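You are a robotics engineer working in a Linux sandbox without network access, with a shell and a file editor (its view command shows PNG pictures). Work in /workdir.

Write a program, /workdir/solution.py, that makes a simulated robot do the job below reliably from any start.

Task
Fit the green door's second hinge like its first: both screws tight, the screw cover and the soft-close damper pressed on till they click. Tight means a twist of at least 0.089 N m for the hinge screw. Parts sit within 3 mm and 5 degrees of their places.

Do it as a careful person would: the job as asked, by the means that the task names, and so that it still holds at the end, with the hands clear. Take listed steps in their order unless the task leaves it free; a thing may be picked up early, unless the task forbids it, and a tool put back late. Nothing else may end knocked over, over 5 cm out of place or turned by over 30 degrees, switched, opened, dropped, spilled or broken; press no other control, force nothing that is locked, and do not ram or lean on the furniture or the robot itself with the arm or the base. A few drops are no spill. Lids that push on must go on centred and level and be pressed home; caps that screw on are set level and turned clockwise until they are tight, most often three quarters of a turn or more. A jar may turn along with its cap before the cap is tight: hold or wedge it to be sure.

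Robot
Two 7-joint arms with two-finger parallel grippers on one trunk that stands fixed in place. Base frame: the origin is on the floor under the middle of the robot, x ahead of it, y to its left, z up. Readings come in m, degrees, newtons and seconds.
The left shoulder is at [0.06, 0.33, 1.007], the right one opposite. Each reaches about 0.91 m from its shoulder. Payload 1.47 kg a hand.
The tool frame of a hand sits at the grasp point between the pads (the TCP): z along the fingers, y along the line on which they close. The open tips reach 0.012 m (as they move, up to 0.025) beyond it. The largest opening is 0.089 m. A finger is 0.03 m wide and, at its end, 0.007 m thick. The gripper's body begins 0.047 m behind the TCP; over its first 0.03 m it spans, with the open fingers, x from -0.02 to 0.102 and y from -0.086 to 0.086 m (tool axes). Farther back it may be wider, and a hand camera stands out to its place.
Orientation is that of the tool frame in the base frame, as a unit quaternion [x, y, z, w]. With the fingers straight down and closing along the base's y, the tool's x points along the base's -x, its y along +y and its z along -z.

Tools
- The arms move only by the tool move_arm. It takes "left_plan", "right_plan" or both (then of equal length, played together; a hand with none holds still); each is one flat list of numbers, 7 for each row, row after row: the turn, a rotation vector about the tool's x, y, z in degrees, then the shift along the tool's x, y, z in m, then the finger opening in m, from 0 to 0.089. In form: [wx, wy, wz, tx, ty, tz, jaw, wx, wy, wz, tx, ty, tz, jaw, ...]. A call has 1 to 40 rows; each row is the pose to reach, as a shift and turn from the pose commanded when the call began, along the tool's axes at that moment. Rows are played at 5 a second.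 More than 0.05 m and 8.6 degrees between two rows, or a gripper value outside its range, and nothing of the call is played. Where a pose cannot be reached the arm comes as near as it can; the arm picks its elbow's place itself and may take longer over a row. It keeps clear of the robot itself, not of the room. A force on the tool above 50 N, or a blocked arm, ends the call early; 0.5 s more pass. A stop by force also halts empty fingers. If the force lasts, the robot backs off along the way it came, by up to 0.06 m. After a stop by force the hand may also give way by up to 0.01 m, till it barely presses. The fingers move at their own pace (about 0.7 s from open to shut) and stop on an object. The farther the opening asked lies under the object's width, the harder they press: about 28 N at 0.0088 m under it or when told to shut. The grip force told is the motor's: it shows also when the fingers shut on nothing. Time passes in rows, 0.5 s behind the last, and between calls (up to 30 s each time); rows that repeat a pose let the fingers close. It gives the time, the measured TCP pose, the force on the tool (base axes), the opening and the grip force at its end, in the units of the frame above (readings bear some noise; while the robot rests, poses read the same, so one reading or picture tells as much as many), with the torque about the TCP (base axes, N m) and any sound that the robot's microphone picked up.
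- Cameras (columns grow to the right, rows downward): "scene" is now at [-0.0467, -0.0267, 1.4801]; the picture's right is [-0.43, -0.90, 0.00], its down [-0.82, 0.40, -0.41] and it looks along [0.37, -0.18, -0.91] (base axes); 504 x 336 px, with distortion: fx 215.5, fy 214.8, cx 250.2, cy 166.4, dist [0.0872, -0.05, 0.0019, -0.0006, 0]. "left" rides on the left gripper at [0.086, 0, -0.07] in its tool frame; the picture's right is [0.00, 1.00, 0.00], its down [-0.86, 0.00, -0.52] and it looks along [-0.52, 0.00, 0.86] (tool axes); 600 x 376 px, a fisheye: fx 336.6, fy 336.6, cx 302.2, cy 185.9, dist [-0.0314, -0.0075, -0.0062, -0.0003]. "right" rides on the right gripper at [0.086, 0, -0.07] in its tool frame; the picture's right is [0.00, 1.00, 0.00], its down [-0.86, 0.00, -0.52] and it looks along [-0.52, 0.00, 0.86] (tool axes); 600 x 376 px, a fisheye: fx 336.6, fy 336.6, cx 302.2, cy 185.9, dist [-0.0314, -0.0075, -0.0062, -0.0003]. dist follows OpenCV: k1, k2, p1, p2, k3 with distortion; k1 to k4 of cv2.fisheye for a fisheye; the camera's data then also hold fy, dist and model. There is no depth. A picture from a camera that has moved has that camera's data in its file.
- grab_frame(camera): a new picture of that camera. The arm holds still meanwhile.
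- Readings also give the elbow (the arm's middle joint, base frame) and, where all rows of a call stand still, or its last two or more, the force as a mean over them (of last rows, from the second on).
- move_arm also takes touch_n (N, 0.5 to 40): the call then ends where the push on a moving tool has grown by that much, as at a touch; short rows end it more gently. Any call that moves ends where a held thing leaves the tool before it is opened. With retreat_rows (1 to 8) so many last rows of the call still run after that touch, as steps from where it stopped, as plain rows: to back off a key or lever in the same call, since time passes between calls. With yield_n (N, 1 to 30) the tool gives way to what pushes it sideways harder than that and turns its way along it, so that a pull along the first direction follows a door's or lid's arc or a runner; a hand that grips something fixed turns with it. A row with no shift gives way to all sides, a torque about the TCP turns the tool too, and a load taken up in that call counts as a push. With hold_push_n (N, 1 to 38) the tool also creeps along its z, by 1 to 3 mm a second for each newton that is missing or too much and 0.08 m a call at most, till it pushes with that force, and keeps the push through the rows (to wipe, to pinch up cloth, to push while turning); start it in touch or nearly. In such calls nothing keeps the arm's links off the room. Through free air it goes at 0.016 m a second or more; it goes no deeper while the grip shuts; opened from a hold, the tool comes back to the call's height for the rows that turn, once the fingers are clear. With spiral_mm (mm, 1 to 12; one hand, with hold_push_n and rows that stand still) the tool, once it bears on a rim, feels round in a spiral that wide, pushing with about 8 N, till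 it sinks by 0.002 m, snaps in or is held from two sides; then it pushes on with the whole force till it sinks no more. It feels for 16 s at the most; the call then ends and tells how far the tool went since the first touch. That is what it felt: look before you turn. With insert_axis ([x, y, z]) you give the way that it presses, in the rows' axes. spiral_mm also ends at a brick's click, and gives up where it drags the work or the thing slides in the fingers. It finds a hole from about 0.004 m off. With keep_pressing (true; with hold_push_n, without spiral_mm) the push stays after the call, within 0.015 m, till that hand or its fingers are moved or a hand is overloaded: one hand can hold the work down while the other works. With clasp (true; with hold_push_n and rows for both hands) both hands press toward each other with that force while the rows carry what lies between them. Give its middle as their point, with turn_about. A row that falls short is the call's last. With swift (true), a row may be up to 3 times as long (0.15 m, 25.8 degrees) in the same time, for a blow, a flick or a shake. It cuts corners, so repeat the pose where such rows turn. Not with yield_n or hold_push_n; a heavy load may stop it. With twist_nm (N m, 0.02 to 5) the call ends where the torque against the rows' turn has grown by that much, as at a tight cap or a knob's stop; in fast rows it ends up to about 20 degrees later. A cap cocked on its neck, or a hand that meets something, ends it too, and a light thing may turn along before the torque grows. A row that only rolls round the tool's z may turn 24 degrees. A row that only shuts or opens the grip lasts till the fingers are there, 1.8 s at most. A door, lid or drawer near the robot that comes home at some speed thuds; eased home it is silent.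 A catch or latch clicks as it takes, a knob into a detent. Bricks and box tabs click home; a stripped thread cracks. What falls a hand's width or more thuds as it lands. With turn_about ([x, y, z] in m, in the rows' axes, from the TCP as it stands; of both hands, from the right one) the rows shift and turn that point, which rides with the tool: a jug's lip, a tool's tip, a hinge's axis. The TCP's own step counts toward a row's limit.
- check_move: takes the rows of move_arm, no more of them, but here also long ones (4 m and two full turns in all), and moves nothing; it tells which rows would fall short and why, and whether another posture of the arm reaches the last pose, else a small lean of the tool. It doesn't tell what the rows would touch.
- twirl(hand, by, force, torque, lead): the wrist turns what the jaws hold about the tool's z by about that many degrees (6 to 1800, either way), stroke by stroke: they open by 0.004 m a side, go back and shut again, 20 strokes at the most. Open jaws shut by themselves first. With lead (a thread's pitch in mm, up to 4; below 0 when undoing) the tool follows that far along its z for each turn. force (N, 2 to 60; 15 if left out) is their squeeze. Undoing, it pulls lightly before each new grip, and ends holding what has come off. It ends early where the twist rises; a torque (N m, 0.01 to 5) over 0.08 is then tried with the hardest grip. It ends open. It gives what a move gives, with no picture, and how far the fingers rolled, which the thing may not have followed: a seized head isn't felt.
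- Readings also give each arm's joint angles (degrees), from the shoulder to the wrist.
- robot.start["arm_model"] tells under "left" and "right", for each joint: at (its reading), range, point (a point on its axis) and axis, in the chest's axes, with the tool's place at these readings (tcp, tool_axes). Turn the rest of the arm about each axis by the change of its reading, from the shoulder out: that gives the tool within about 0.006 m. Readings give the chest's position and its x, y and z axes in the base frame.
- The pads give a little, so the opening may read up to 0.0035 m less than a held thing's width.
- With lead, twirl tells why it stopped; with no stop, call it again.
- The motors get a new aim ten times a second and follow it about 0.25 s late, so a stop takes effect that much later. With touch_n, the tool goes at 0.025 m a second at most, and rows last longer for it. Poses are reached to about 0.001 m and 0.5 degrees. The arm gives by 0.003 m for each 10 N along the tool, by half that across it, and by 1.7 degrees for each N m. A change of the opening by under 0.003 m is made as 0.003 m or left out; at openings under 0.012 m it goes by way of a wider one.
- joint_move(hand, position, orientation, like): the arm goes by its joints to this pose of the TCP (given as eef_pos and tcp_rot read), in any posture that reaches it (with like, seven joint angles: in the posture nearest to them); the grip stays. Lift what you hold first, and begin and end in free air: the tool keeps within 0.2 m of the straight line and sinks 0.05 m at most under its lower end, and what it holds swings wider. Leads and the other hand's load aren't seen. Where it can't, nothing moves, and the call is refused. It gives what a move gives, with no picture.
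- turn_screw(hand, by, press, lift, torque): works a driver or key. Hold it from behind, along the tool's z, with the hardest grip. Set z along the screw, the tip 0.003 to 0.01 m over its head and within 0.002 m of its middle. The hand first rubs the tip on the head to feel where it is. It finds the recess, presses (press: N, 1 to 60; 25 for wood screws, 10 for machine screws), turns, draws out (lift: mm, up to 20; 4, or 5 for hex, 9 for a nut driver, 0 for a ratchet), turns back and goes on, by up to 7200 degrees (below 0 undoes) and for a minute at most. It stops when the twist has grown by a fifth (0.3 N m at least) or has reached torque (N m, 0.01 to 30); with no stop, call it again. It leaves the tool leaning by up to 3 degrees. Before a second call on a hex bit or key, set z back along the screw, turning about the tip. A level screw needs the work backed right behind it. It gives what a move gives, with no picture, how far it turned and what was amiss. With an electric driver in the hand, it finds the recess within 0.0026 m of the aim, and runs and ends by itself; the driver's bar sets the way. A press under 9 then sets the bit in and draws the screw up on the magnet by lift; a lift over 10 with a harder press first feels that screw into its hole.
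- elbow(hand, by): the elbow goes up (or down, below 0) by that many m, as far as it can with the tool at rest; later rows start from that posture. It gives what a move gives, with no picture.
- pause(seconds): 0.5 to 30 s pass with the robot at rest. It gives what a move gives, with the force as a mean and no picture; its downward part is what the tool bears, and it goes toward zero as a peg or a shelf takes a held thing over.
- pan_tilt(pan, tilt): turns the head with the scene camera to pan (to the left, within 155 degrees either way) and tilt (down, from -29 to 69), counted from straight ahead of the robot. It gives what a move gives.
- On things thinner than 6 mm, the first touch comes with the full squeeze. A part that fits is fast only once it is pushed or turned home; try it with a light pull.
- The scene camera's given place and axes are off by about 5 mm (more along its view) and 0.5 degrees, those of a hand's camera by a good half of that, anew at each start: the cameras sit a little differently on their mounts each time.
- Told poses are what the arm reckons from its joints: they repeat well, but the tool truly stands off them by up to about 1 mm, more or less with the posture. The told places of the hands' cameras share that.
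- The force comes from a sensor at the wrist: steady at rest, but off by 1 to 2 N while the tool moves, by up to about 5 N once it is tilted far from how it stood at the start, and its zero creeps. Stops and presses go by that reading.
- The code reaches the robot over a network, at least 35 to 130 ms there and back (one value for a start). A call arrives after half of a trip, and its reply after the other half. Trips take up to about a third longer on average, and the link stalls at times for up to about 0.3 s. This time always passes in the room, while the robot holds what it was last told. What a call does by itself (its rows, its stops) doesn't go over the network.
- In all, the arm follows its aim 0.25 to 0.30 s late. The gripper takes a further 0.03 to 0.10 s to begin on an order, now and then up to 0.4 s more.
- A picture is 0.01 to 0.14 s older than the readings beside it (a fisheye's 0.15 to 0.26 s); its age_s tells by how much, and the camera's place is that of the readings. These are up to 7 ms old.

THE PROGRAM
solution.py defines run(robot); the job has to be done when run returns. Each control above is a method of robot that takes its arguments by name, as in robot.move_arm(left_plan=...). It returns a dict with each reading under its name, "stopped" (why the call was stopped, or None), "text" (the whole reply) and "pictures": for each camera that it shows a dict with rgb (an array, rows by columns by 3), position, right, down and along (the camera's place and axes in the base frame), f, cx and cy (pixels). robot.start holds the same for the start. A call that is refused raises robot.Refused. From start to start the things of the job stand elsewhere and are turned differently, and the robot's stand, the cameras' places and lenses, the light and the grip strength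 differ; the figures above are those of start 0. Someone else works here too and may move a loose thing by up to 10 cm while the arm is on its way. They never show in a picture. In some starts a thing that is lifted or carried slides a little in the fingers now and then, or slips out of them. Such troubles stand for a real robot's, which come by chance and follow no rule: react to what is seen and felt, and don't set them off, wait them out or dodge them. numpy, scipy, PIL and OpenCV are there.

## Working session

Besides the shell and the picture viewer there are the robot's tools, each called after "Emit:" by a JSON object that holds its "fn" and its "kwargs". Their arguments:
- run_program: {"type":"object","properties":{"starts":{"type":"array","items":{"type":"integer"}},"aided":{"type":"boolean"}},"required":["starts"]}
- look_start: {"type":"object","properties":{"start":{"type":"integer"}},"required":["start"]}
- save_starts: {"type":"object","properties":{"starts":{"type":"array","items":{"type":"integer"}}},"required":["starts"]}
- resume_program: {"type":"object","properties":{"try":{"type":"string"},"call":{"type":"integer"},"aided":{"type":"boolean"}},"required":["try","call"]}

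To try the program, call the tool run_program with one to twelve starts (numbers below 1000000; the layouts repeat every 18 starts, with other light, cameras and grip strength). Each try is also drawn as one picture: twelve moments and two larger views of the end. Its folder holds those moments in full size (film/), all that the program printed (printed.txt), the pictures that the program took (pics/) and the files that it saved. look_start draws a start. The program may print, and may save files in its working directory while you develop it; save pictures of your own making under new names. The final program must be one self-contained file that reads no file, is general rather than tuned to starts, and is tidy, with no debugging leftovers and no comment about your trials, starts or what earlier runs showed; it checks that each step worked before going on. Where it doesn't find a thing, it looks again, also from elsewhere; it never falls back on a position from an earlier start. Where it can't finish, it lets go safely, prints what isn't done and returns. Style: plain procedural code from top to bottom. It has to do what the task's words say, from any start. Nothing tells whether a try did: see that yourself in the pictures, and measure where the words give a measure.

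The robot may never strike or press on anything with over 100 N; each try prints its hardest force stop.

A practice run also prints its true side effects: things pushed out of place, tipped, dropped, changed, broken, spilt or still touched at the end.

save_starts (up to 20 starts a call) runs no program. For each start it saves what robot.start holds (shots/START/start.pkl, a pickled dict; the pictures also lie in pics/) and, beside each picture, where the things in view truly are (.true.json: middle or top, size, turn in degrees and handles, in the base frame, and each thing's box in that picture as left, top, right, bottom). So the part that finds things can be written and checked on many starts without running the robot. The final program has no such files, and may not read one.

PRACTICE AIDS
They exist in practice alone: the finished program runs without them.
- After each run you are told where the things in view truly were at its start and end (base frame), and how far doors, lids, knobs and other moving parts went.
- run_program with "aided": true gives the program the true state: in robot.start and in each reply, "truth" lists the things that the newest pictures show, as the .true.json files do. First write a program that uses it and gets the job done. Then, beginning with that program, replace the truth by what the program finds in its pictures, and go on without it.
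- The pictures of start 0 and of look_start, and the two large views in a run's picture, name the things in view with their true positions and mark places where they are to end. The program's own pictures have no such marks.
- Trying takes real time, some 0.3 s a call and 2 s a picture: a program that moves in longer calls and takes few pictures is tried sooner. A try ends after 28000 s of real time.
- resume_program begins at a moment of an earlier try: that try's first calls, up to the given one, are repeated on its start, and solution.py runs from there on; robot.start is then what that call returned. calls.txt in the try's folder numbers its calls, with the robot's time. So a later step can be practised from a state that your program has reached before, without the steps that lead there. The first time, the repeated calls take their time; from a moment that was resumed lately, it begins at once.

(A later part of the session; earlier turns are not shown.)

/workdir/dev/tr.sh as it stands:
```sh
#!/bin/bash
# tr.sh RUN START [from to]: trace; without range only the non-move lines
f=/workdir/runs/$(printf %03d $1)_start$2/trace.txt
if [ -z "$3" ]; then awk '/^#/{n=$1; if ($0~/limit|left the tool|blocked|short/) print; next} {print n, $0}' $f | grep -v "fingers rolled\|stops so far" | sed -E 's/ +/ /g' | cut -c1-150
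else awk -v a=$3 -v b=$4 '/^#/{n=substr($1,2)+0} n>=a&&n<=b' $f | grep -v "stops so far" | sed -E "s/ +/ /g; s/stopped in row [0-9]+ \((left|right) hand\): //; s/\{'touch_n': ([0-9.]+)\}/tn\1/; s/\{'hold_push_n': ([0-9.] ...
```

```bash
cd /workdir && cat src/70_steps.py
```

```text
# ---------------------------------------------------------------- bringing a held part to its seat

# Sideways offsets (mm) at which a part is tried where it does not go in at once.
PECKS = [(0, 0)] + [(radius * np.cos(np.radians(a)), radius * np.sin(np.radians(a)))
                    for radius, angles in ((0.7, (180, 300, 60, 240, 0, 120)), (1.4, (90, 270, 210, 30, 330, 150))) for a in angles]


def see_held(view):
    """Measures how the held part sits in the fingers, also where it has slid or turned between them."""
    hand = view["hand"]
    name, grip = STATE["held"][hand]
    across, pads = np.abs(grip[1, :3]), shift(z=0.015)
    pose, share = fit_pose(SHAPES[name], [view], view["tool"] @ grip, np.r_[1.2 - 0.5 * across, 0.4 + 0.3 * across])
    # A small part has few edges, so a slide of it is believed only where that fits far better.
    margin = 0.08 if name in ("hinge", "driver") else 0.18
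    if share + margin < 0.78:
        slides = [(0,), range(-6, 33, 3), (0,)] if name == "driver" else [(0, -3, 3, -6, 6), (0, -3, 3, 6), (0, -8, 8, -16, 16)]
        guesses = [view["tool"] @ pads @ shift(x * MM, 0, z * MM) @ turn("y", degrees) @ inv(pads) @ grip
                   for x, z, degrees in itertools.product(*slides)]
        fits = [fit_pose(SHAPES[name], [view], guess, np.r_[1.5 - 0.8 * across, 0.5 + 2.5 * across]) for guess in guesses]
        # Parts slide downward, which one picture cannot tell from a shift along its line of sight.
        slid = max(fits, key=lambda fit: fit[1] - 35 * np.linalg.norm((fit[0] - view["tool"] @ grip)[:2, 3]))
        trace("   slid?", round(share, 2), round(slid[1], 2), show(inv(view["tool"] @ grip) @ slid[0]))
        if slid[1] > share + margin:
            pose, share = slid
    trace("held", name, round(share, 2), show(inv(view["tool"] @ grip) @ pose))
    if share < LIKELY:
        raise Setback(f"the {name} does not sit right in the fingers")
    STATE["held"][hand] = (name, inv(view["tool"]) @ pose)
    view["held"] = [STATE["held"][hand]]


def see_fixed(name, view):
    """Measures the door, the driver's block or the seated hinge again, as this hand's camera sees it from here.
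    Until a screw is tight, the weight of the hinge's arm may tip it in its bore."""
    known, rim = STATE["things"][name], shift(x=-0.018)
    loose = name == "hinge" and not STATE["tight"]
    guesses = [known @ rim @ turn("y", -degrees) @ inv(rim) for degrees in ((0, 2, 4, 6) if loose else (0,))]
    pose, share = best_fit(SHAPES[name], [view], guesses, (1.5, 1.5, 0.4, 0.05, 1.0 if loose else 0.05, 0.7))
    trace("fixed", name, round(share, 2), show(inv(known) @ pose))
    if share < LIKELY:
        raise Setback(f"the {name} is not where it should be")
    return pose


def tool_for(hand, pose):
    """The tool pose that puts the held part at this pose."""
    return pose @ inv(STATE["held"][hand][1])


def hover(robot, hand, seat, host, back, up):
    """Shows the held part and the thing that takes it to the hand's camera in one picture. Returns the seat as it is seen there."""
    tool = tool_for(hand, seat)
    travel(robot, hand, shift(*(-back * unit(tool[:3, 0] * [1, 1, 0]) + [0, 0, up])) @ tool)
    view = look(robot, hand)
    see_held(view)
    return see_fixed(host, view) @ inv(STATE["things"][host]) @ seat


def peck(robot, hand, seat, clear, entered, touch, stride, offsets):
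    """Lowers the held part from `clear` above its seat, trying beside where it does not get within `entered` of it.
    Tells whether it went in."""
    for x, y in offsets:
        goal = shift(x * MM, y * MM) @ tool_for(hand, seat)
        arrive(robot, hand, shift(z=clear) @ goal, rest=2)
        left = feel_down(robot, hand, goal, touch, stride=stride)
        trace("peck", x, y, round(left * 1000, 1), show(inv(seat) @ tool_pose(hand) @ STATE["held"][hand][1]))
        if left < entered:
            return True
        arrive(robot, hand, at_height(tool_pose(hand), goal[2, 3] + clear + 0.002), stride=0.01)
    return False


def insert(robot, hand, seat, host, standoff, *feel):
    """Puts the held part into its hole in the host; after a few vain tries it is looked at again."""
    for offsets in (PECKS[:4], PECKS[:1] + PECKS[4:7], PECKS[7:]):
        seen = hover(robot, hand, seat, host, *standoff)
        if peck(robot, hand, seen, *feel, offsets):
            return seen
    raise Setback(f"the {STATE['held'][hand][0]} does not go in")


# ---------------------------------------------------------------- the hinge

def lay_out(robot):
    """Lays the screws ready on the door's face, and moves the parts away that the fitted hinge would put out of reach."""
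    things = STATE["things"]
    for name in SCREWS:
        if not at_station(things[name]):
            make_room(robot, name)
            lay_down(robot, take(robot, name)["hand"])
    for name in ("cover", "damper"):
        now, later = (grip_options(name, things[name], others) for others in (others_than(name), with_hinge_fitted(others_than(name))))
        if now and (not later or later[0]["cost"] > now[0]["cost"] + 2):
            lay_down(robot, take(robot, name)["hand"])


def seat_hinge(robot):
    """Lowers the cup into the bore, slowly: a push on the bore's rim would turn the hinge in the fingers."""
    things, hand = STATE["things"], fetch(robot, "hinge")
    seat = insert(robot, hand, things["door"], "door", (0.03, 0.035), 0.014, 0.0022, 2.0, 0.001)
    let_go(robot, hand)
    things["hinge"] = seat
    error = inv(seat) @ see_fixed("hinge", look(robot, hand))
    if np.linalg.norm(error[:2, 3]) > 0.002 or error[2, 3] > 0.003 or abs(heading(error[:3, 0])) > 2:
        raise Setback("the hinge does not sit right in its bore")
    things["hinge"] = things["door"]
    STATE["fitted"].add("hinge")


# ---------------------------------------------------------------- starting the screws by hand

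HEAD_GRIP = shift(z=tip_reach(0.009) - 0.003) @ turn("y", -90)
SCREW_FACING = 100


def stood_up(screw, facing):
    """A screw at the same place with its point straight down, turned as a hand with this facing holds it."""
    return upright(screw[:3, 3], facing) @ turn("y", -90)


def take_by_head(robot, name, screw, facing, doubt, in_the_way):
    """The right hand takes a screw that stands head up, as deep as there is room for the fingers.
    `doubt` is the direction in which the screw's place is least sure."""
    screw = stood_up(screw, facing)
    travel(robot, "right", shift(z=0.022) @ screw @ inv(HEAD_GRIP), 0.0125)
    view = {**look(robot, "right"), "screens": in_the_way}
    guesses = [shift(*far * doubt) @ screw @ shift(y=y * MM) for far in np.arange(-3, 4) * 0.0015 for y in (0, -1.3, 1.3)]
    seen, share = best_fit(SCREW, [view], guesses, (0.5, 1.5, 1.5, 0.01, 1, 1), (3, 2, 1.5, 1))
    line_of_sight = sight("right", seen)
    seen = shift(*np.linalg.lstsq(np.c_[line_of_sight, doubt], (screw - seen)[:3, 3], rcond=None)[0][0] * line_of_sight) @ seen
    trace("offered", round(share, 2), show(inv(screw) @ seen))
    if share < LIKELY:
        raise Setback(f"the head of the {name} is not to be seen")
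    goal, short = stood_up(seen, facing) @ inv(HEAD_GRIP), 0.0
    arrive(robot, "right", shift(z=0.0085) @ goal, rest=2)
    move(robot, "right", goal, stride=0.001, touch_n=1.5)
    if STATE["reading"]["stopped"]:
        short = tool_pose("right")[2, 3] + 0.0008 - goal[2, 3]
        arrive(robot, "right", shift(z=short + 0.003) @ goal, shift(z=short) @ goal, stride=0.002, rest=2)
    grasp(robot, "right", name, shift(z=short) @ HEAD_GRIP, 0.009)


def hand_over(robot):
    """Low over the door's bare face, the left hand tilts its screw head up, and the right hand takes it over."""
    tilt_left_hand(robot, 77.5)
    see_held(look(robot, "left"))
    name, grip = STATE["held"]["left"]
    screw = tool_pose("left") @ grip
    level = Rotation.align_vectors([[0, 0, -1.0]], [screw[:3, 0]])[0].as_matrix()
    arrive(robot, "left", tool_for("left", frame(screw[:3, 3], level @ screw[:3, :3])))
    screw = tool_pose("left") @ grip
    take_by_head(robot, name, screw, TILT_FACING, sight("left", screw), [(finger_boxes(opening("left")), tool_pose("left"))])
    del STATE["held"]["left"]
    set_jaw(robot, "left", 0.02)
    arrive(robot, "right", shift(z=0.02) @ tool_pose("right"))
    park(robot, "left")
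    travel(robot, "right", upright(apply(STATE["things"]["door"], [*STATION, 0.054]), SCREW_FACING))


def hold_by_point(point):
    """Notes the screw as hanging straight from the right hand, with its point here in the tool frame."""
    STATE["held"]["right"] = (STATE["held"]["right"][0], shift(*point) @ turn("y", -90) @ shift(x=-0.012))


def find_hole(robot, k):
    """Looks at the held screw and its hole, then sets the point on the flange beside the hole: that tells how far along
    the line of sight the point is. Returns the screw's pose with its point in the mouth of the hole."""
    hinge = STATE["things"]["hinge"]
    seen = hover(robot, "right", stood_up(shift(z=0.012) @ hinge @ HOLES[k], SCREW_FACING), "hinge", 0.0, 0.012)
    mouth = stood_up(shift(*apply(seen, [0.012, 0, 0])[:2], hinge[2, 3] + 0.014), SCREW_FACING)
    point = apply(STATE["held"]["right"][1], [0.012, 0, 0])
    hold_by_point(point)
    flange = shift(*hinge[:3, 1] * (0.006, -0.006)[k]) @ tool_for("right", mouth)
    arrive(robot, "right", shift(z=0.007) @ flange)
    longer = feel_down(robot, "right", flange, 1.5, 0.003, 0.001)
    trace("flange", longer)
    arrive(robot, "right", shift(z=longer + 0.004) @ flange)
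    line_of_sight = point - STATE["mount"]["right"][:3, 3]
    hold_by_point(point + longer * line_of_sight / line_of_sight[2])
    return mouth


def is_fast(robot):
    """Takes the started screw by its head again and pulls lightly."""
    set_jaw(robot, "right", 0.0)
    before, start = STATE["reading"]["right_force"][2], STATE["aim"]["right"]
    pull = before - play(robot, "right", [shift(z=0.0022) @ start] * 3)["right_force"][2]
    trace("pull", pull)
    play(robot, "right", [start] * 2)
    return pull > 1.3


def start_screw(robot, k):
    """Stands a screw in its hole and gives it the first turns with the fingers."""
    name = SCREWS[k]
    screw = STATE["things"][name]
    if screw[2, 0] < -0.8:
        give_way_to(robot, "right")
        take_by_head(robot, name, screw, SCREW_FACING, turn("z", SCREW_FACING)[:3, 0], [])
        arrive(robot, "right", shift(z=0.012) @ tool_pose("right"))
    else:
        fetch(robot, name)
        hand_over(robot)
    for offsets in (PECKS[:4], PECKS[:1] + PECKS[4:], PECKS):
        if peck(robot, "right", shift(z=-0.003) @ find_hole(robot, k), 0.0065, 0.0017, 1.5, 0.001, offsets):
            play(robot, "right", [STATE["aim"]["right"]] * 10, hold_push_n=3)
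            note(robot.twirl(hand="right", by=540, lead=1.8, force=15), "right")
            hold_by_point([0, 0, apply(STATE["held"]["right"][1], [0.012, 0, 0])[2]])
            if is_fast(robot):
                STATE["fitted"].add(name)
                return let_go(robot, "right")
    raise Setback(f"the {name} does not take")


# ---------------------------------------------------------------- the driver

TIGHT = 0.089


def take_driver(robot):
    things, grip = STATE["things"], shift(z=0.18) @ FLIP
    give_way_to(robot, "right")
    travel(robot, "right", things["driver"] @ shift(z=0.09) @ grip, 0.07)
    view, turns = look(robot, "right"), (0, 12, -12)
    pose, share = best_fit(DRIVER, [view], [things["driver"] @ turn("z", a) for a in turns], (1, 1, 0.3, 0.6, 0.6, 3))
    trace("driver", share, show(pose))
    if share < SURE:
        del things["driver"]
        raise Setback("the driver is not where it was")
    arrive(robot, "right", shift(z=0.075) @ pose @ grip)
    if feel_down(robot, "right", pose @ grip, 4, 0.0) > 0.003:
        raise Setback("the fingers met something on their way to the driver")
    grasp(robot, "right", "driver", grip, 0.042)
    arrive(robot, "right", STATE["aim"]["right"] @ shift(z=-0.08), stride=0.01)


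def twist_held(robot, idle):
    """With the bit in the recess, turns the wrist on a little. Returns the twist that the screw withstands."""
    start = STATE["aim"]["right"]
    for degrees in (3, 6, 9, 12, 15):
        twist = play(robot, "right", [start @ turn("z", degrees)] * 4, hold_push_n=3)["right_wrist_torque"][2] - idle
        if twist > TIGHT + 0.03:
            break
    play(robot, "right", [start] * 2)
    return twist


def tighten(robot, k):
    """Drives a started screw home with the electric driver and measures its twist."""
    things, name = STATE["things"], SCREWS[k]
    if "right" not in STATE["held"]:
        take_driver(robot)
    for x, y in PECKS[:6]:
        head = shift(*things[name][:3, 3] + [2 * x * MM, 2 * y * MM, 0.004])
        travel(robot, "right", tool_for("right", shift(z=0.025) @ head))
        see_held(look(robot, "right"))
        arrive(robot, "right", tool_for("right", shift(z=0.005) @ head), rest=2)
        idle = STATE["reading"]["right_wrist_torque"][2]
        note(robot.turn_screw(hand="right", by=3600, press=20, lift=4), "right")
        check_hold("right")
        tip = (tool_pose("right") @ STATE["held"]["right"][1])[2, 3]
        things[name] = at_height(things[name], min(things[name][2, 3], tip))
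        trace("tip", tip - things["door"][2, 3], STATE["reading"]["stopped"], T(robot, "hinge screw"))
        tight = tip < things["door"][2, 3] + 0.0045 and twist_held(robot, idle) > TIGHT
        arrive(robot, "right", shift(z=0.025) @ STATE["aim"]["right"], stride=0.01)
        if tight:
            return STATE["tight"].add(name)
    raise Setback(f"the {name} does not get tight")


def put_driver_back(robot):
    if "right" in STATE["held"]:
        insert(robot, "right", STATE["things"]["tool block"] @ shift(z=-0.064), "tool block", (0.015, 0.08), 0.07, 0.004, 4, 0.004)
        let_go(robot, "right", 0.028, 0.09)


# ---------------------------------------------------------------- the cover and the damper

def clicks(robot, hand, forces):
    """Presses down harder and harder until something has clicked."""
    for force in forces:
        if "snap" not in STATE["heard"] and "click" not in STATE["heard"]:
            play(robot, hand, [STATE["aim"][hand]] * 8, hold_push_n=force)
    return "snap" in STATE["heard"] or "click" in STATE["heard"]


def press_with_tips(robot, hand, name, seat):
    """Presses on a part from above with the shut fingers. Tells whether it clicked."""
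    top = upright(apply(seat, [0, 0, SHAPES[name]["boxes"][0, 1, 2] + tip_reach(0.0)]), facing_of(tool_pose(hand)))
    set_jaw(robot, hand, 0.0)
    arrive(robot, hand, shift(z=0.012) @ top)
    feel_down(robot, hand, top, 2.5, stride=0.002)
    clicked = clicks(robot, hand, (12, 22, 32))
    arrive(robot, hand, shift(z=0.03) @ top, stride=0.01)
    return clicked


def press_on(robot, name):
    """Sets the cover or the damper on the hinge, feels it into place and presses until it clicks."""
    hand = fetch(robot, name)
    place = min(seats_of(name), key=lambda seat: strain(hand, tool_for(hand, seat)))
    for x in (0, -1.2, 1.2, 0):
        seat = hover(robot, hand, place, "hinge", 0.02, 0.03)
        goal, STATE["heard"] = tool_for(hand, seat @ shift(x=x * MM)), ""
        arrive(robot, hand, shift(z=0.015) @ goal, rest=2)
        if feel_down(robot, hand, goal, 2.5, stride=0.002) > 0.0028:
            trace("first touch", tool_pose(hand)[2, 3] - goal[2, 3])
            play(robot, hand, [STATE["aim"][hand]] * 5, hold_push_n=10, spiral_mm=3, insert_axis=(-goal[2, :3]).tolist())
        trace("rests", tool_pose(hand)[2, 3] - goal[2, 3])
        if tool_pose(hand)[2, 3] < goal[2, 3] + 0.0036:
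            clicked = clicks(robot, hand, (10, 16, 22))
            let_go(robot, hand)
            if clicked or press_with_tips(robot, hand, name, seat):
                STATE["things"][name] = place
                return STATE["fitted"].add(name)
            break
        arrive(robot, hand, shift(z=0.02) @ goal, stride=0.005)
    raise Setback(f"the {name} does not click")


def look_over(robot):
    """Looks from two sides whether the hinge, the cover and the damper sit in their places."""
    things = STATE["things"]
    views = look_round(robot, (("right", -0.03, -0.02, 60), ("right", -0.06, 0.0, -10)), things["door"][:2, 3], 0.87)
    for name in SEATS:
        pose, share = fit_pose(SHAPES[name], views, things[name], (1.5, 1.5, 1.5, 1, 1, 2))
        error = inv(things[name]) @ pose
        trace("final", name, round(share, 2), show(error))
        if share < LIKELY or np.linalg.norm(error[:3, 3]) > 0.003 or angle_of(error) > 5:
            raise Setback(f"the {name} is not seen in its place")
```

```bash
cd /workdir && cat src/40_motion.py
```

```text
# ---------------------------------------------------------------- moving the arms

def note(reply, *hands):
    """Keeps a reply as the last reading. The hands named are taken to be commanded to where they now are."""
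    STATE["reading"] = reply
    STATE["heard"] += str(reply.get("heard") or "")
    STATE["aim"].update({hand: tool_pose(hand) for hand in hands})
    return reply


def tool_pose(hand):
    reading = STATE["reading"]
    return frame(reading[hand + "_eef_pos"] + STATE["offset"][hand], Rotation.from_quat(reading[hand + "_tcp_rot"]).as_matrix())


def opening(hand):
    return float(STATE["reading"][hand + "_gripper_width"])


def facing_of(pose):
    """The heading that the camera's side has once the tool's lean is taken out."""
    return heading((pose[0, 0] - pose[1, 1], pose[1, 0] + pose[0, 1]))


def twist_of(hand, pose):
    """About what the last joint has to give for this pose: 0 with the camera facing away from the shoulder."""
    wrist = apply(pose, [0, 0, -0.22])
    return wrap(heading(wrist - SHOULDER[hand]) - facing_of(pose))


def swing(hand, start, end):
    """The turn about the vertical from one pose to the other that keeps the last joint off its end stops."""
    bearings = [heading(apply(pose, [0, 0, -0.22]) - SHOULDER[hand]) for pose in (start, end)]
    return wrap(bearings[1] - bearings[0]) - (twist_of(hand, end) - twist_of(hand, start))


def between(hand, start, end, stride=0.04, degrees=8.0):
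    """Evenly spaced poses from start (left out) to end."""
    spin = swing(hand, start, end)
    if abs(wrap(spin)) < 30 and apart(start, end) < 0.05 and abs(spin) > 320:
        spin = wrap(spin)
    lean = Rotation.from_matrix((inv(turn("z", spin) @ start) @ end)[:3, :3]).as_rotvec()
    way = end[:3, 3] - start[:3, 3]
    count = int(np.ceil(max(1, np.linalg.norm(way) / stride, (abs(spin) + np.degrees(np.linalg.norm(lean))) / degrees)))
    return [frame(start[:3, 3] + t * way, (turn("z", t * spin) @ start @ nudge(np.r_[0, 0, 0, t * lean]))[:3, :3])
            for t in np.arange(1, count + 1) / count]


def rows_for(hand, poses, jaw):
    start, rows = inv(STATE["aim"][hand]), []
    for pose in poses:
        step = start @ pose
        rows += [*Rotation.from_matrix(step[:3, :3]).as_rotvec(degrees=True), *step[:3, 3], jaw]
    return [float(value) for value in rows]


def check_hold(hand):
    if hand in STATE["held"] and (abs(opening(hand) - STATE["width"][hand]) > 0.0025 or "left the tool" in str(STATE["reading"]["stopped"])):
        name = STATE["held"][hand][0]
        STATE["fallen"].add(name)
        raise Slip(f"the {name} has slipped in the {hand} hand")


def play(robot, hand, poses, jaw=None, **options):
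    """Sends the hand through these poses. Returns the last reply."""
    if jaw is not None:
        STATE["jaw"][hand] = float(np.clip(jaw, 0.0, OPEN))
    for first in range(0, len(poses), 38):
        leg = poses[first:first + 38]
        reply = note(robot.move_arm(**{hand + "_plan": rows_for(hand, leg, STATE["jaw"][hand])}, **options), hand)
        check_hold(hand)
        if reply["stopped"]:
            break
        distance, angle = miss(hand, leg[-1])
        if distance < 0.0015 and angle < 1.5 and "hold_push_n" not in options:
            # The arm lands with some scatter about its command, so only a part of the miss is believed.
            STATE["aim"][hand] = leg[-1] @ nudge(0.3 * as_six(inv(leg[-1]) @ tool_pose(hand)))
    return STATE["reading"]


def miss(hand, goal):
    error = inv(goal) @ tool_pose(hand)
    return np.linalg.norm(error[:3, 3]), angle_of(error)


def move(robot, hand, *stops, jaw=None, stride=0.04, rest=1, **options):
    """Moves in straight legs through the stops. Tells whether the hand got there."""
    poses = [STATE["aim"][hand]]
    for stop in stops:
        poses += between(hand, poses[-1], stop, stride)
    reply = play(robot, hand, poses[1:] + poses[-1:] * rest, jaw, **options)
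    distance, angle = miss(hand, stops[-1])
    return not reply["stopped"] and distance < 0.004 and angle < 2.0


def set_jaw(robot, hand, jaw):
    play(robot, hand, [STATE["aim"][hand]] * 2, jaw)
    return opening(hand)


def look(robot, hand):
    picture = robot.grab_frame(camera=hand)["pictures"][hand]
    return make_view(picture, hand, tool_pose(hand), opening(hand), [STATE["held"][hand]] if hand in STATE["held"] else [])


def take_posture(robot, hand, pose):
    """Goes by the joints into the plain posture: elbow up, and never swung in behind the trunk."""
    sign = 1 if hand == "right" else -1
    inward = sign * heading(pose[:3, 3] - SHOULDER[hand])
    like = [max(inward, 10), -20, min(inward - 10, 0), 120, 0, 75, sign * twist_of(hand, pose)]
    note(robot.joint_move(hand=hand, position=(pose[:3, 3] - STATE["offset"][hand]).tolist(), like=[float(v) for v in like],
                          orientation=Rotation.from_matrix(pose[:3, :3]).as_quat().tolist()), hand)
```

```bash
cd /workdir && cat src/00_head.py src/60_pick.py src/90_run.py
```

```text
"""Fits the door's second cup hinge: hinge into its bore, two screws, screw cover, soft-close damper."""
import functools
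import itertools

import cv2
import numpy as np
from numpy.linalg import inv
from scipy import ndimage
from scipy.spatial.transform import Rotation

MM = 0.001
FLIP = np.diag([1.0, -1.0, -1.0, 1.0])
OPEN = 0.089
HANDS = ("left", "right")
# The height of the TCP at which an empty hand passes over everything on the bench.
CRUISE = 1.05
SHOULDER = {"left": np.array([0.06, 0.33, 1.007]), "right": np.array([0.06, -0.33, 1.007])}
# The share of a model's edges that the pictures have to confirm: for a thing that is searched for, and for one whose place is known.
SURE, LIKELY = 0.38, 0.3

# What the program knows: the last reading, the jaws' orders, the cameras' mounts, the arms' offsets, the bench's height,
# the poses of the things that it has found, and what each hand holds (name, pose in the tool frame).
STATE = {}


class Setback(Exception):
    """A check has failed; the step has to be taken up again."""


class Slip(Setback):
    """A part has slipped in the fingers or out of them."""


# ---------------------------------------------------------------- picking parts up and laying them down

# Where, in the door's axes, and facing which way the left hand can be tilted until it lies nearly level.
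STATION, TILT_FACING = (0.07, 0.06), -95


def pinch(tips, spin, lean, width, roll=0):
    """A tool pose in a part's axes: the middle of the finger tips at `tips` (mm), closed on this width (mm)."""
    return (shift(*np.multiply(tips, MM)) @ turn("z", spin) @ FLIP @ turn("y", lean) @ turn("x", roll)
            @ shift(z=-tip_reach(width * MM) - (0.016 * np.sin(np.radians(abs(lean))) if tips[2] < 3 else 0)))


@functools.cache
def screw_grips():
    """A screw is carried by its head, or else end to end; by its point, which is a weak hold, it is only lifted to be handed over."""
    level, offsets = turn("y", -12.5), (0, -6, 6, -11, 11)
    ways = [(level @ pinch((19.5, 0, -4.1), spin, 0, 5), 4.6, 4, spin == 180) for spin in (0, 180)]
    for spin in range(0, 360, 18):
        middle, width, cost = (4, 16.5, 4 + 2 * (spin % 90 > 0)) if spin % 180 else (-2, 9, 0)
        stands = [(x, 0, roll, 0) for x in offsets for roll in (0, 7, -7)]
        if spin % 180 == 0:
            stands += [(10 * np.sign(lean), lean, roll, 0) for lean in (10, -10, 20, -20) for roll in (0, 7, -7)]
            stands += [(x, 0, roll, 0) for x in offsets for roll in (13, -13)] + [(x, 0, 0, 3.4) for x in offsets]
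        for x, lean, roll, rise in stands:
            tips = (middle + x * np.cos(np.radians(spin)), x * np.sin(np.radians(spin)), abs(roll) / 5 + rise - 4.1)
            ways.append((level @ pinch(tips, spin, lean, 5, roll), width, cost + abs(x) / 11 + abs(lean) / 8 + (roll / 5) ** 2 + 2 * rise, False))
    return ways


def is_upset(name, pose):
    return name in UPSETS and pose[2, 2] < 0.5


def stands_on_its_head(name):
    return name in SCREWS and STATE["things"][name][2, 0] > 0.8


def at_station(pose):
    """Whether a thing lies in the open middle of the door's face, from where it cannot fall far or into a nook."""
    x, y = apply(inv(STATE["things"]["door"]), pose[:3, 3])[:2]
    return lies_on_door(pose) and 0.035 < x < 0.12 and 0.0 < y < 0.16


def upset_grips(name, pose):
    """The ways to take a part that lies on its side or its back. From the fitting ones, a tilt of the hand rights it."""
    low, high = bounds(SHAPES[name])
    down, size, ways = -np.eye(3)[np.abs(pose[2, :3]).argmax()] * np.sign(pose[2, :3]), high - low, []
    foot = (low + high) / 2 + down * (np.abs(down) @ size / 2 - 0.002)
    for across, offset, roll in itertools.product(np.vstack([np.eye(3), -np.eye(3)]), np.arange(-4, 5) * 0.009, (0, 7, -7)):
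        out, width = np.cross(across, down), np.abs(across) @ size
        if out.any() and abs(offset) < max(0.01, np.abs(out) @ size / 2 - 0.003) and (roll == 0 or width < 0.025):
            rights = 0 < offset < 0.01 and (out[2] > 0.5 or (down[2] > 0.5 and width == size.max()))
            grip = frame(foot + offset * out, np.c_[out, across, down]) @ turn("x", roll) @ shift(z=-tip_reach(width) - abs(roll) * 0.0002)
            ways.append((grip, width / MM, 100 * abs(offset) + 10 * width + abs(roll) / 3, rights))
    return ways


def grips(name, pose):
    """The ways to take a part: (tool pose in its axes, width in mm, cost, whether the work can go on from it)."""
    if is_upset(name, pose):
        return upset_grips(name, pose)
    if name == "hinge":
        return [(pinch((x, 0, z), spin, lean, 16, roll), 16, abs(x + 40) / 15 + abs(z - 6) / 6 + spin / 200 + abs(roll) / 3, True)
                for x in (-40, -48, -57) for z in (6, 10.5) for spin in (0, 180) for lean in (0, 9, -9, 18, -18) for roll in (0, 7, -7)]
    if name == "damper":
        return ([(pinch((x, 0, z), spin, lean, 21.2), 21.2, abs(x) / 8 + (z - 8) / 8 + spin / 400 + abs(lean) / 15, True)
                 for x in (0, -7, 7) for z in (8, 13) for spin in (0, 180) for lean in (0, 12, -12, 22, -22)]
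                + [(pinch((6.5, y, 8), spin, lean, 43.3), 43.3, 1 + abs(y) / 10, False)
                   for y in (0, -10, 10) for spin in (90, -90) for lean in (0, 15, -15)])
    if name == "cover":
        return ([(pinch((x, 0, 2), spin, 0, 61.4), 61.4, abs(x) / 6, True) for x in (0, -4, 4, -8, 8) for spin in (0, 180)]
                + [(pinch((0, y, 2), spin, lean, 16.2, roll), 16.2, abs(y) / 25 + abs(roll) / 3, False)
                   for y in (0, -12, 12, -24, 24, -34, 34) for spin in (90, -90) for lean in (0, 12, -12) for roll in (0, 7, -7)])
    return screw_grips()


def seats_of(name):
    """The poses in which a part is to end; the cover may face either way."""
    seat = STATE["things"]["door"] @ SEATS[name]
    return [seat, seat @ turn("z", 180)] if name == "cover" else [seat]


def needs_tilt(name, pose):
    return name in SCREWS or is_upset(name, pose)


def strain_after(name, pose, hand, grip):
    """A cost for the work that follows on a grip: the left hand's tilt at the station, or the fitting."""
    if needs_tilt(name, pose):
        return abs(wrap(facing_of(pose @ grip) - TILT_FACING)) / 90 if hand == "left" and at_station(pose) else np.inf
    return min(strain(hand, seat @ grip) for seat in seats_of(name))


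@functools.cache
def closing_points(jaw, width):
    return hand_points(jaw, width)


def grip_options(name, pose, things, like=None):
    """The better grips that the hands can take on a part lying so among these things, the best first.
    With `like`, only those of the same hand and about the same turn as that grip."""
    if name in SCREWS and abs(pose[2, 0]) > 0.8:
        return []
    ways, options, floor = [], [], STATE["bench"] + 0.001
    if name in SCREWS:
        floor = floor_under(pose) - 0.001
        things = {other: place for other, place in things.items() if other != "door" or not lies_on_door(pose)}
    for grip, width, cost, leads_on in grips(name, pose):
        for hand in HANDS:
            then = strain_after(name, pose, hand, grip) if leads_on else np.inf
            if not like or (hand == like["hand"] and angle_of(inv(pose @ grip) @ like["tool"]) < 30):
                ways.append({"cost": cost + strain(hand, pose @ grip) + min(then, 10.0), "hand": hand, "grip": grip,
                             "tool": pose @ grip, "width": width * MM, "final": then < np.inf})
    for way in sorted(ways, key=lambda way: way["cost"]):
        if way["cost"] >= min((option["cost"] for option in options), default=np.inf):
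            break
        for spare in (0.0094, 0.005) if name in SCREWS else (0.014, 0.007):
            jaw = max(way["width"] + spare, 0.0125)
            points = apply(way["tool"], closing_points(jaw, way["width"]))
            room = room_at(points, things) if room_at(points[::9], things) > 0.001 else 0.0
            if room > 0.001 and points[:, 2].min() > floor:
                options.append({**way, "cost": way["cost"] + 0.004 / room + 0.004 / spare, "jaw": jaw})
    return sorted(options, key=lambda option: option["cost"])


def others_than(*names):
    return {other: pose for other, pose in STATE["things"].items() if other not in names}


def choose_grip(name, before=None):
    """The best grip on a part as it lies now; one like that chosen before is kept as long as it can be taken."""
    pose, things = STATE["things"][name], others_than(name)
    options = grip_options(name, pose, things, before) or grip_options(name, pose, things)
    if not options:
        raise Setback(f"there is no room to take the {name}")
    return options[0]


def approach(robot, name):
    """Brings a hand to just above a part, looking at the part on the way. Returns the grip to take."""
    things, choice, confirmed = STATE["things"], None, False
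    for _ in range(4):
        choice = choose_grip(name, choice)
        hand = choice["hand"]
        give_way_to(robot, hand)
        for lift in (0.075, 0.03):
            travel(robot, hand, shift(z=lift) @ choice["tool"], choice["jaw"])
            known, (pose, share) = things[name], see_loose(name, look(robot, hand))
            trace(name, "seen", round(share, 2), show(pose))
            if share > SURE or (share > 0.2 and apart(pose, known) < 0.002):
                things[name] = pose
            elif not confirmed:
                # Either it is gone or this view of it is poor: views from elsewhere settle that.
                find_parts(robot, [name])
                confirmed = apart(things[name], known) < 0.003
                break
            before, choice = choice, choose_grip(name, choice)
            if choice["hand"] != hand or angle_of(inv(choice["tool"]) @ before["tool"]) > 30:
                break
        else:
            return choice
    raise Setback(f"the {name} cannot be found steadily")


def feel_down(robot, hand, goal, touch, beyond=0.002, stride=0.004):
    """Goes down to a little beyond the goal or to the first touch. Returns how high above the goal the hand ends."""
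    for _ in range(2):
        height = tool_pose(hand)[2, 3]
        move(robot, hand, shift(z=-beyond) @ goal, stride=stride, touch_n=touch)
        left = tool_pose(hand)[2, 3] - goal[2, 3]
        if left < 0.001 or height - tool_pose(hand)[2, 3] < 0.001:
            break
    return left


def grasp(robot, hand, name, grip, width, slack=0.0025):
    """Shuts the fingers on a part, which turns it square to the pads. Where they do not meet its width they open again."""
    jaw = STATE["jaw"][hand]
    if not max(width - slack, 0.003) < set_jaw(robot, hand, 0.0) < width + 0.0025:
        set_jaw(robot, hand, jaw)
        raise Setback(f"the fingers did not get the {name}")
    across, pads = grip[:3, np.abs(grip[1, :3]).argmax()], shift(z=0.02)
    squared = frame(rotation=Rotation.align_vectors([[0, np.sign(across[1]), 0]], [across])[0].as_matrix())
    STATE["things"].pop(name, None)
    STATE["held"][hand], STATE["width"][hand] = (name, pads @ squared @ inv(pads) @ grip), opening(hand)


def take(robot, name):
    """Picks a part up. Returns the grip."""
    STATE["misses"][name] += 1
    choice = approach(robot, name)
    hand, tool = choice["hand"], choice["tool"]
    arrive(robot, hand, shift(z=0.02) @ tool, jaw=choice["jaw"])
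    if feel_down(robot, hand, tool, 2.5, 0.003 if name in SCREWS else 0.0) > 0.0033:
        raise Setback(f"the fingers met something on their way to the {name}")
    if name in SCREWS:
        # The tips rise a little as they shut; pressed down, they do not ride over the shank.
        play(robot, hand, [STATE["aim"][hand]] * 6, hold_push_n=3.5)
    grasp(robot, hand, name, inv(choice["grip"]), choice["width"], 0.015 if name in SCREWS else 0.0025)
    STATE["misses"][name] = 0
    arrive(robot, hand, shift(z=0.012) @ tool_pose(hand))
    return choice


def let_go(robot, hand, spare=0.012, lift=0.035):
    """Opens a little and lifts the hand off what it held."""
    name, grip = STATE["held"].pop(hand)
    pose = tool_pose(hand) @ grip
    set_jaw(robot, hand, opening(hand) + spare)
    STATE["things"][name] = pose
    arrive(robot, hand, shift(z=lift) @ tool_pose(hand))


def with_hinge_fitted(things):
    """The things as they will stand once the hinge is in its bore."""
    return {**things, "hinge": STATE["things"]["door"]}


def open_spots(hand, on_door):
    """Spots on the door's face or on the bench in front of it, the most open first."""
    door, here = STATE["things"]["door"], tool_pose(hand)[:3, 3]
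    if on_door:
        spots = [apply(door, [STATION[0], STATION[1] + y, 0.0]) for y in (0.0, 0.07, -0.035, 0.035)]
        return sorted(spots, key=lambda spot: -min(0.04, room_at(spot[None], others_than("door"))))
    crowd = [STATE["things"], with_hinge_fitted(STATE["things"])]
    spots = [apply(door, [x, y, -0.022]) for x in np.arange(-0.15, -0.06, 0.015) for y in np.arange(-0.14, 0.3, 0.015)]
    return sorted(spots, key=lambda spot: 0.03 * np.linalg.norm(spot - here) - min(0.06, *(room_at(spot[None], things) for things in crowd)))


def lay_down(robot, hand):
    """Lays the held part in an open spot, turned so that it is easy to take for the work that follows."""
    name, grip = STATE["held"][hand]
    on_door = needs_tilt(name, FLIP @ grip)
    spots, now = open_spots(hand, on_door), others_than("door" if on_door else name)
    later = STATE["things"] if name == "hinge" else with_hinge_fitted(STATE["things"])
    rest = resting_poses(name, spots[0][2], lie_of(name, FLIP @ grip))[0]
    centre = shift(*-apply(rest, bounds(SHAPES[name]).mean(0)) * [1, 1, 0])
    points = hand_points(opening(hand) + 0.012, held=(name, grip))
    for spot in spots[:24]:
        poses = [shift(*spot[:2]) @ turn("z", degrees) @ centre @ rest for degrees in range(0, 360, 30)]
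        rated = [(strain(hand, pose @ inv(grip)) + options[0]["cost"], k) for k, pose in enumerate(poses)
                 if strain(hand, pose @ inv(grip)) < np.inf and room_at(apply(pose @ inv(grip), points), now) > 0.005
                 for options in [grip_options(name, pose, later)] if options and options[0]["final"]]
        if rated:
            tool = poses[min(rated)[1]] @ inv(grip)
            break
    else:
        tool = upright((*spots[0][:2], 1.0), heading(spots[0] - SHOULDER[hand]))
    tool = shift(z=spots[0][2] - apply(tool, points)[:, 2].min()) @ tool
    travel(robot, hand, shift(z=0.016) @ tool)
    feel_down(robot, hand, tool, 2.5, 0.003, 0.002)
    let_go(robot, hand)


def tilt_left_hand(robot, degrees):
    """Takes the left hand low over the door's face to the station and tilts it there, the camera's side up."""
    place = upright(apply(STATE["things"]["door"], [*STATION, 0.055]), TILT_FACING)
    travel(robot, "left", shift(z=-0.018) @ place)
    arrive(robot, "left", place @ turn("y", degrees), rest=2)


def turn_over(robot):
    """Tips the part in the left hand over by most of a quarter turn and sets it down so, for it to fall on that face."""
    name, grip = STATE["held"]["left"]
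    tilt_left_hand(robot, 68)
    tool = STATE["aim"]["left"]
    lowest = apply(tool, hand_points(opening("left"), held=(name, grip)))[:, 2].min()
    feel_down(robot, "left", shift(z=STATE["things"]["door"][2, 3] - lowest) @ tool, 2.5, 0.008, 0.002)
    let_go(robot, "left", 0.014, 0.04)
    arrive(robot, "left", upright(tool_pose("left")[:3, 3] + [0, 0, 0.04], TILT_FACING))
    find_parts(robot, [name])


def loose_parts():
    return [name for name in LOOSE_PARTS if name not in STATE["fitted"]]


# How a finger can push a part: the opening, how far the fingers point the way, their lean across it, and where on their
# width they meet the part. Wide open, the inside of the lower finger reaches under and behind things.
RAKES = [(jaw, slant, lean, aside * MM)
         for jaw, slant, lean in [(0.0, 0, 0), (0.0, 20, 0), (0.0, -20, 0), (OPEN, 28, 0)] + [(0.0, 0, lean) for lean in (9, -9, 17, -17, 25, -25)]
         for aside in (0, 7, -7, 12, -12) if (15 + aside * np.sign(lean)) * np.sin(np.radians(abs(lean))) < 4.5]


def rake_stroke(name):
    """The free stroke that pushes a part to the most open spot: hand, opening, first and last pose."""
    part, floor, things = STATE["things"][name], floor_under(STATE["things"][name]), others_than(name)
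    skin = apply(part, np.vstack([box_points(box, 0.003) for box in SHAPES[name]["boxes"]]))
    middle = np.r_[(skin.min(0) + skin.max(0))[:2] / 2, floor + (0.0105 if stands_on_its_head(name) else 0.0015)]
    crowd = with_hinge_fitted(others_than(name, "door") if lies_on_door(part) else things)

    def merit(stroke):
        step = shift(*stroke[1] * turn("z", stroke[0])[:3, 0])
        end = apply(step, middle)
        brink = (lies_on_door(part) and not lies_on_door(step @ step @ part)) or end[0] < search_area(STATE["bench"])[0] + 0.04
        jams = room_at(apply(step, skin), crowd, columns=False) < -0.004
        frees = not jams and bool(grip_options(name, step @ part, things))
        openness = min(room_at([end], crowd), 0.03) + 0.4 * min(room_at([end + [0, 0, 0.13]], crowd), 0.09)
        return openness + 0.04 * frees - 0.04 * (brink or jams)

    for bearing, far in sorted(itertools.product(range(0, 360, 15), (0.012, 0.025, 0.045, 0.065)), key=merit, reverse=True):
        way = turn("z", bearing)[:3, 0]
        for (jaw, slant, lean, aside), side in itertools.product(RAKES, (1, -1)):
            tool, points = upright((0, 0, 0), bearing + 90 * side) @ turn("y", lean) @ turn("x", -side * slant), closing_points(jaw, jaw)
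            edge = apply(tool, [aside, side * (-jaw / 2 if jaw else 0.007), tip_reach(jaw)])
            behind = ((middle - skin)[np.abs((skin - middle) @ tool[:3, 0] + aside) < 0.017] @ way).max()
            tool = shift(*(middle - edge - behind * way)[:2], middle[2] - apply(tool, points)[:, 2].min()) @ tool
            hand = min(HANDS, key=lambda hand: strain(hand, tool))
            if strain(hand, tool) < 6 and all(room_at(apply(tool, some) + gone * way, things, gone < 0) > 0.001
                                              for some in (points[::9], points) for gone in np.arange(-0.005, far + 0.004, 0.005)):
                return hand, jaw, shift(*-0.005 * way) @ tool, shift(*far * way) @ tool
    raise Setback(f"there is no room to get at the {name}")


def rake(robot, name):
    """Pushes a screw over where it stands on its head, or a part out of a place where it cannot be taken."""
    hand, jaw, first, last = rake_stroke(name)
    give_way_to(robot, hand)
    travel(robot, hand, shift(z=0.03) @ first, jaw)
    rise = shift(z=max(feel_down(robot, hand, first, 2.5, 0.0), 0.0))
    move(robot, hand, rise @ last, stride=0.003, touch_n=4)
    arrive(robot, hand, shift(z=0.002) @ rise @ first, shift(z=0.04) @ first, stride=0.01)
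    STATE["misses"][name] = 0
    find_parts(robot, [name])


def make_room(robot, name):
    """Where no grip on a part is free, moves the loose part away that is in the way, or else rakes the part out.
    A part that the fingers keep missing is raked, too."""
    things = STATE["things"]
    for _ in range(5):
        if not grip_options(name, things[name], others_than(name)):
            for other in [other for other in loose_parts() if other != name]:
                if grip_options(name, things[name], others_than(name, other)) and grip_options(other, things[other], others_than(other)):
                    return lay_down(robot, take(robot, other)["hand"])
        elif STATE["misses"][name] < (1 if name in SCREWS and not at_station(things[name]) else 3):
            return
        rake(robot, name)


def fetch(robot, name):
    """Picks a part up so that the work can go on, righting it or laying it elsewhere first if need be. Returns the hand."""
    for _ in range(7):
        make_room(robot, name)
        upset = is_upset(name, STATE["things"][name])
        choice = take(robot, name)
        if not choice["final"]:
            lay_down(robot, choice["hand"])
        elif upset:
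            turn_over(robot)
        else:
            return choice["hand"]
    raise Setback(f"the {name} cannot be taken the right way")

# ---------------------------------------------------------------- the job

STEPS = [("find the things", survey),
         ("lay the parts out", lay_out),
         ("seat the hinge", seat_hinge),
         ("start the first screw", lambda robot: start_screw(robot, 0)),
         ("start the second screw", lambda robot: start_screw(robot, 1)),
         ("tighten the first screw", lambda robot: tighten(robot, 0)),
         ("tighten the second screw", lambda robot: tighten(robot, 1)),
         ("put the driver back", put_driver_back),
         ("press the cover on", lambda robot: press_on(robot, "cover")),
         ("press the damper on", lambda robot: press_on(robot, "damper")),
         ("look the hinge over", look_over)]


def free_hands(robot):
    """Lays down what the hands still hold and takes them out of the way."""
    for hand in ("right", "left"):
        if hand in STATE["held"] and opening(hand) < 0.0015:
            # A screw may still hang between the shut fingers; it is to fall from here and not from high up.
            del STATE["held"][hand]
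            set_jaw(robot, hand, 0.015)
        if hand in STATE["held"]:
            STATE["width"][hand] = opening(hand)
        else:
            park(robot, hand)
    for hand, (name, _) in list(STATE["held"].items()):
        if name == "driver":
            put_driver_back(robot)
        else:
            lay_down(robot, hand)
        park(robot, hand)


def recover(robot):
    """After a setback: empties the hands and finds out anew where the loose things are."""
    note(robot.pause(seconds=1.0), *HANDS)
    free_hands(robot)
    if "tool block" in STATE["things"]:
        if "driver" not in STATE["things"]:
            find_driver(robot, look_round(robot, HIGH_LOOKS, (0.0, 0.0), CRUISE))
        if loose_parts():
            find_parts(robot, loose_parts())


def work(robot, steps):
    """Does the steps in their order, each until it is done or the same trouble keeps coming back.
    Returns the titles of those that are not done."""
    for index, (title, step) in enumerate(steps):
        troubles = []
        while True:
            try:
                if troubles:
                    recover(robot)
                step(robot)
                break
            except (Setback, robot.Refused) as trouble:
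                print(f"{title}: {trouble}")
                troubles.append(str(trouble))
                if len(troubles) == 30 or (troubles.count(str(trouble)) == 5 and not isinstance(trouble, Slip)):
                    return [title for title, _ in steps[index:]]
    return []


def run(robot):
    STATE.update({"jaw": dict.fromkeys(HANDS, OPEN), "mount": dict.fromkeys(HANDS, NOMINAL_MOUNT),
                  "offset": dict.fromkeys(HANDS, np.zeros(3)), "aim": {}, "heard": "", "things": {}, "held": {}, "width": {},
                  "misses": dict.fromkeys(LOOSE_PARTS, 0), "fallen": set(), "fitted": set(), "tight": set()})
    note(robot.start, *HANDS)
    undone = work(robot, STEPS)
    undone += work(robot, [("take the hands away", free_hands)])
    print("Not done: " + "; ".join(undone) if undone else "Done: the hinge is fitted.")
```

```bash
cd /workdir && dev/tr.sh 52 80 244 262 | cut -c1-260; echo ----; dev/tr.sh 52 80 450 458 | cut -c1-260
```

```text
#244 pic 43 right 
held second screw 0.64 [-0.05 0.02 -0.09 0.01 -0.05 -0. ]
fixed hinge 0.57 [-0.27 -0.52 -0.05 0.28 -0.02 0. ]
#245 t511 r p[ 472.3 -138.5 809.9] f100 tilt0.1 F[-0.1 0.4 -0.2] T[-0.05 -0.01 -0.01] jaw8.7 g28 q[-10 14 35 131 -14 38 -65] e[ 18 -32 128] 
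#246 t514 r tn1.5 p[ 472.7 -138.6 801.9] f100 tilt0.1 F[-0.1 0.2 0. ] T[-0.02 0.01 -0.01] jaw8.7 g28 q[-10 15 34 131 -15 37 -64] e[ 18 -32 128] TOUC
flange -0.000639329824788315
#247 t515 r p[ 473.5 -139.8 806.2] f100 tilt0.2 F[-0.4 0.3 -0.3] T[-0.04 -0.05 0. ] jaw8.7 g27 q[-10 15 35 131 -14 38 -65] e[ 18 -32 128] 
#248 t516 r p[ 473.1 -134. 804.7] f100 tilt0.3 F[-0.1 0.2 0. ] T[-0.02 -0.01 0. ] jaw8.7 g28 q[ -9 16 35 130 -14 38 -64] e[ 18 -32 128] 
#249 t518 r tn1.5 p[ 473.9 -133.8 799.4] f100 tilt0.1 F[ 0.2 -0.1 0.2] T[ 0.01 -0.1 0. ] jaw8.7 g28 q[ -9 16 34 130 -15 37 -64] e[ 19 -32 128] TOUCH
peck 0 0 0.5 [-0.5 0.69 0.33 -0.07 0.09 0.02]
#250 t521 r push3 p[ 473.9 -133.8 799.4] f100 tilt0.3 F[-2.2 -1.3 4.7] T[ 0. -0.03 -0.01] jaw8.7 g28 q[ -9 16 34 130 -15 37 -64] e[ 19 -32 128] 
#251 t550 twirl r {'by': 540, 'lead': 1.8, 'force': 15} p[ 473.8 -132.9 797.7] f-80 tilt0.4 F[-0.3 0.3 -0.4] T[-0.04 -0.04 0. ] jaw14.7 g0 q[ 23 14 2 131 -1 35 107] e[ 17
 {'fingers rolled': 540.0, 'strokes': 4}
#252 t551 r p[ 474.2 -132.7 798.9] f-80 tilt0.3 F[-0.2 0.3 2.7] T[ 0. 0. -0.02] jaw0.0 g22 q[ 23 14 2 131 -1 35 107] e[ 17 -28 128] 
start the second screw: the second screw has slipped in the right hand
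#253 t553 pause r {'seconds': 1.0} p[ 474.2 -132.7 798.9] f-80 tilt0.3 F[-0.1 0.9 2.4] T[-0.04 -0.04 -0.02] jaw0.0 g22 q[ 23 14 2 131 -1 35 107] e[ 17 -28 128] 
#254 t554 r p[ 473. -133.5 797.2] f-80 tilt0.3 F[-0.3 0.3 -0.4] T[-0.04 -0.04 -0.01] jaw14.7 g0 q[ 23 14 2 131 -1 35 107] e[ 17 -28 128] 
#255 t556 r p[ 473.4 -134.2 1049.1] f-80 tilt0.3 F[-0.2 0.7 -0.9] T[-0.09 -0.02 -0.01] jaw14.7 g0 q[ 22 -4 3 108 0 76 106] e[ 9 -32 130] 
#256 t559 joint_move r p[ 379.9 -560. 1049.1] f-35 tilt0.2 F[-0.1 0.4 -0.3] T[-0.06 -0.02 0. ] jaw14.7 g0 q[ 6 -21 -35 120 -12 77 10] e[ 0 -37 130] 
#257 t562 joint_move r p[ 354.2 -284.9 1049.6] f155 tilt0.1 F[-0.3 0.4 -0.1] T[-0.03 -0.03 0. ] jaw14.7 g0 q[ 18 -36 -7 135 -4 81 -142] e[ -6 -38 127] 
way 0.92 []
#258 t564 r p[ 353.9 -285.2 919. ] f155 tilt0.2 F[-0.1 0.2 0.1] T[-0.02 -0.01 -0.01] jaw88.8 g0 q[ 19 -32 -10 154 -6 58 -141] e[ -4 -37 128] 
#259 pic 44 right 
#260 t566 r p[ 353.6 -284.9 1048.7] f155 tilt0.1 F[-0.4 0.6 -0.4] T[-0.08 -0.07 -0.01] jaw88.8 g0 q[ 18 -36 -7 135 -4 81 -142] e[ -6 -38 127] 
#261 t567 joint_move r p[ 353.6 -53.7 1049.1] f-180 tilt0.6 F[-0.3 0.6 0.1] T[-0.06 -0.03 0. ] jaw88.8 g0 q[ 42 -14 1 118 0 77 -137] e[ 4 -34 130] 
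way 0.92 []
#262 t569 r p[354.7 -55.5 919.6] f-180 tilt0.6 F[-0.1 0.4 -0.2] T[-0.05 0. 0. ] jaw88.8 g0 q[ 42 -10 1 136 0 53 -138] e[ 6 -33 131] 
----
#450 t988 joint_move r p[ 473.7 -132.2 1049.1] f100 tilt0.2 F[-0.3 0.2 -0.1] T[-0.02 -0.04 -0.01] jaw88.8 g0 q[ 39 -4 -13 108 -1 76 -73] e[ 9 -32 130] 
way 0.818 []
#451 t991 r p[ 472.9 -132.7 818.2] f100 tilt0.3 F[-0.8 0.1 -0.1] T[ 0. -0.1 -0.01] jaw12.9 g0 q[ 36 11 -11 130 4 39 -77] e[ 15 -27 128] 
#452 pic 88 right 
offered 0.63 [ 0. -0.04 -2.51 0.16 0.01 -0. ]
#453 t992 r p[ 472.4 -131.1 804.2] f100 tilt0.3 F[-0.7 0.3 -0.2] T[-0.03 -0.09 0. ] jaw12.9 g0 q[ 36 13 -10 130 4 37 -78] e[ 16 -27 128] 
#454 t995 r tn1.5 p[ 472.9 -130.8 795.9] f100 tilt0.3 F[-0.7 0.5 0.2] T[-0.07 -0.08 0. ] jaw12.9 g0 q[ 36 14 -10 131 5 36 -78] e[ 16 -26 128] 
#455 t996 r p[ 473.4 -130.3 796.1] f100 tilt0.2 F[ 0. -1.4 0.4] T[-0.03 -0.06 0.01] jaw8.7 g28 q[ 36 14 -10 130 4 36 -78] e[ 16 -26 128] 
#456 t997 r p[ 473.1 -130.3 808.1] f100 tilt0.3 F[-0.4 0.3 0. ] T[-0.03 -0.05 0. ] jaw0.0 g23 q[ 36 13 -10 130 4 37 -77] e[ 16 -27 128] the held thing left the tool; the 
start the second screw: the second screw has slipped in the right hand
#457 t998 pause r {'seconds': 1.0} p[ 473.1 -130.3 808.1] f100 tilt0.3 F[-0.5 0.4 0.1] T[-0.05 -0.06 -0.01] jaw0.0 g23 q[ 36 13 -10 130 4 37 -77] e[ 16 -27 128] 
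#458 t1000 r p[ 473.1 -130.3 808.1] f100 tilt0.3 F[-0.4 0.5 -0.3] T[-0.07 -0.05 0. ] jaw14.7 g0 q[ 36 13 -10 130 4 37 -77] e[ 16 -27 128] 
```

```bash
cd /workdir && cat dev/tr.sh; for r in 045 046 051 052; do for d in runs/${r}_start*; do s=${d##*start}; dev/tr.sh $((10#$r)) $s 2>/dev/null | grep -A3 -B2 " twirl " | grep -E "push3|twirl|^#" | awk -v tag="$r/$s" '{printf "%s ", (NR==1?tag:""); } {match($0,/p\[[^]]*\]/); z=substr($0,RSTART,RLENGTH); n=split(z,a,/[ \]]+/); match($0,/jaw[0-9.]*/); printf "%s:%s(%s)", ($3=="twirl"?"TW":""), a[n-1], substr($0,RSTART+3,RLENGTH-3)} END{print ""}'; done; done | cut -c1-220
```

```text
#!/bin/bash
# tr.sh RUN START [from to]: trace; without range only the non-move lines
f=/workdir/runs/$(printf %03d $1)_start$2/trace.txt
if [ -z "$3" ]; then awk '/^#/{n=$1; if ($0~/limit|left the tool|blocked|short/) print; next} {print n, $0}' $f | grep -v "fingers rolled\|stops so far" | sed -E 's/ +/ /g' | cut -c1-150
else awk -v a=$3 -v b=$4 '/^#/{n=substr($1,2)+0} n>=a&&n<=b' $f | grep -v "stops so far" | sed -E "s/ +/ /g; s/stopped in row [0-9]+ \((left|right) hand\): //; s/\{'touch_n': ([0-9.]+)\}/tn\1/; s/\{'hold_push_n': ([0-9.]+)\}/push\1/" | cut -c1-170; fi
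```

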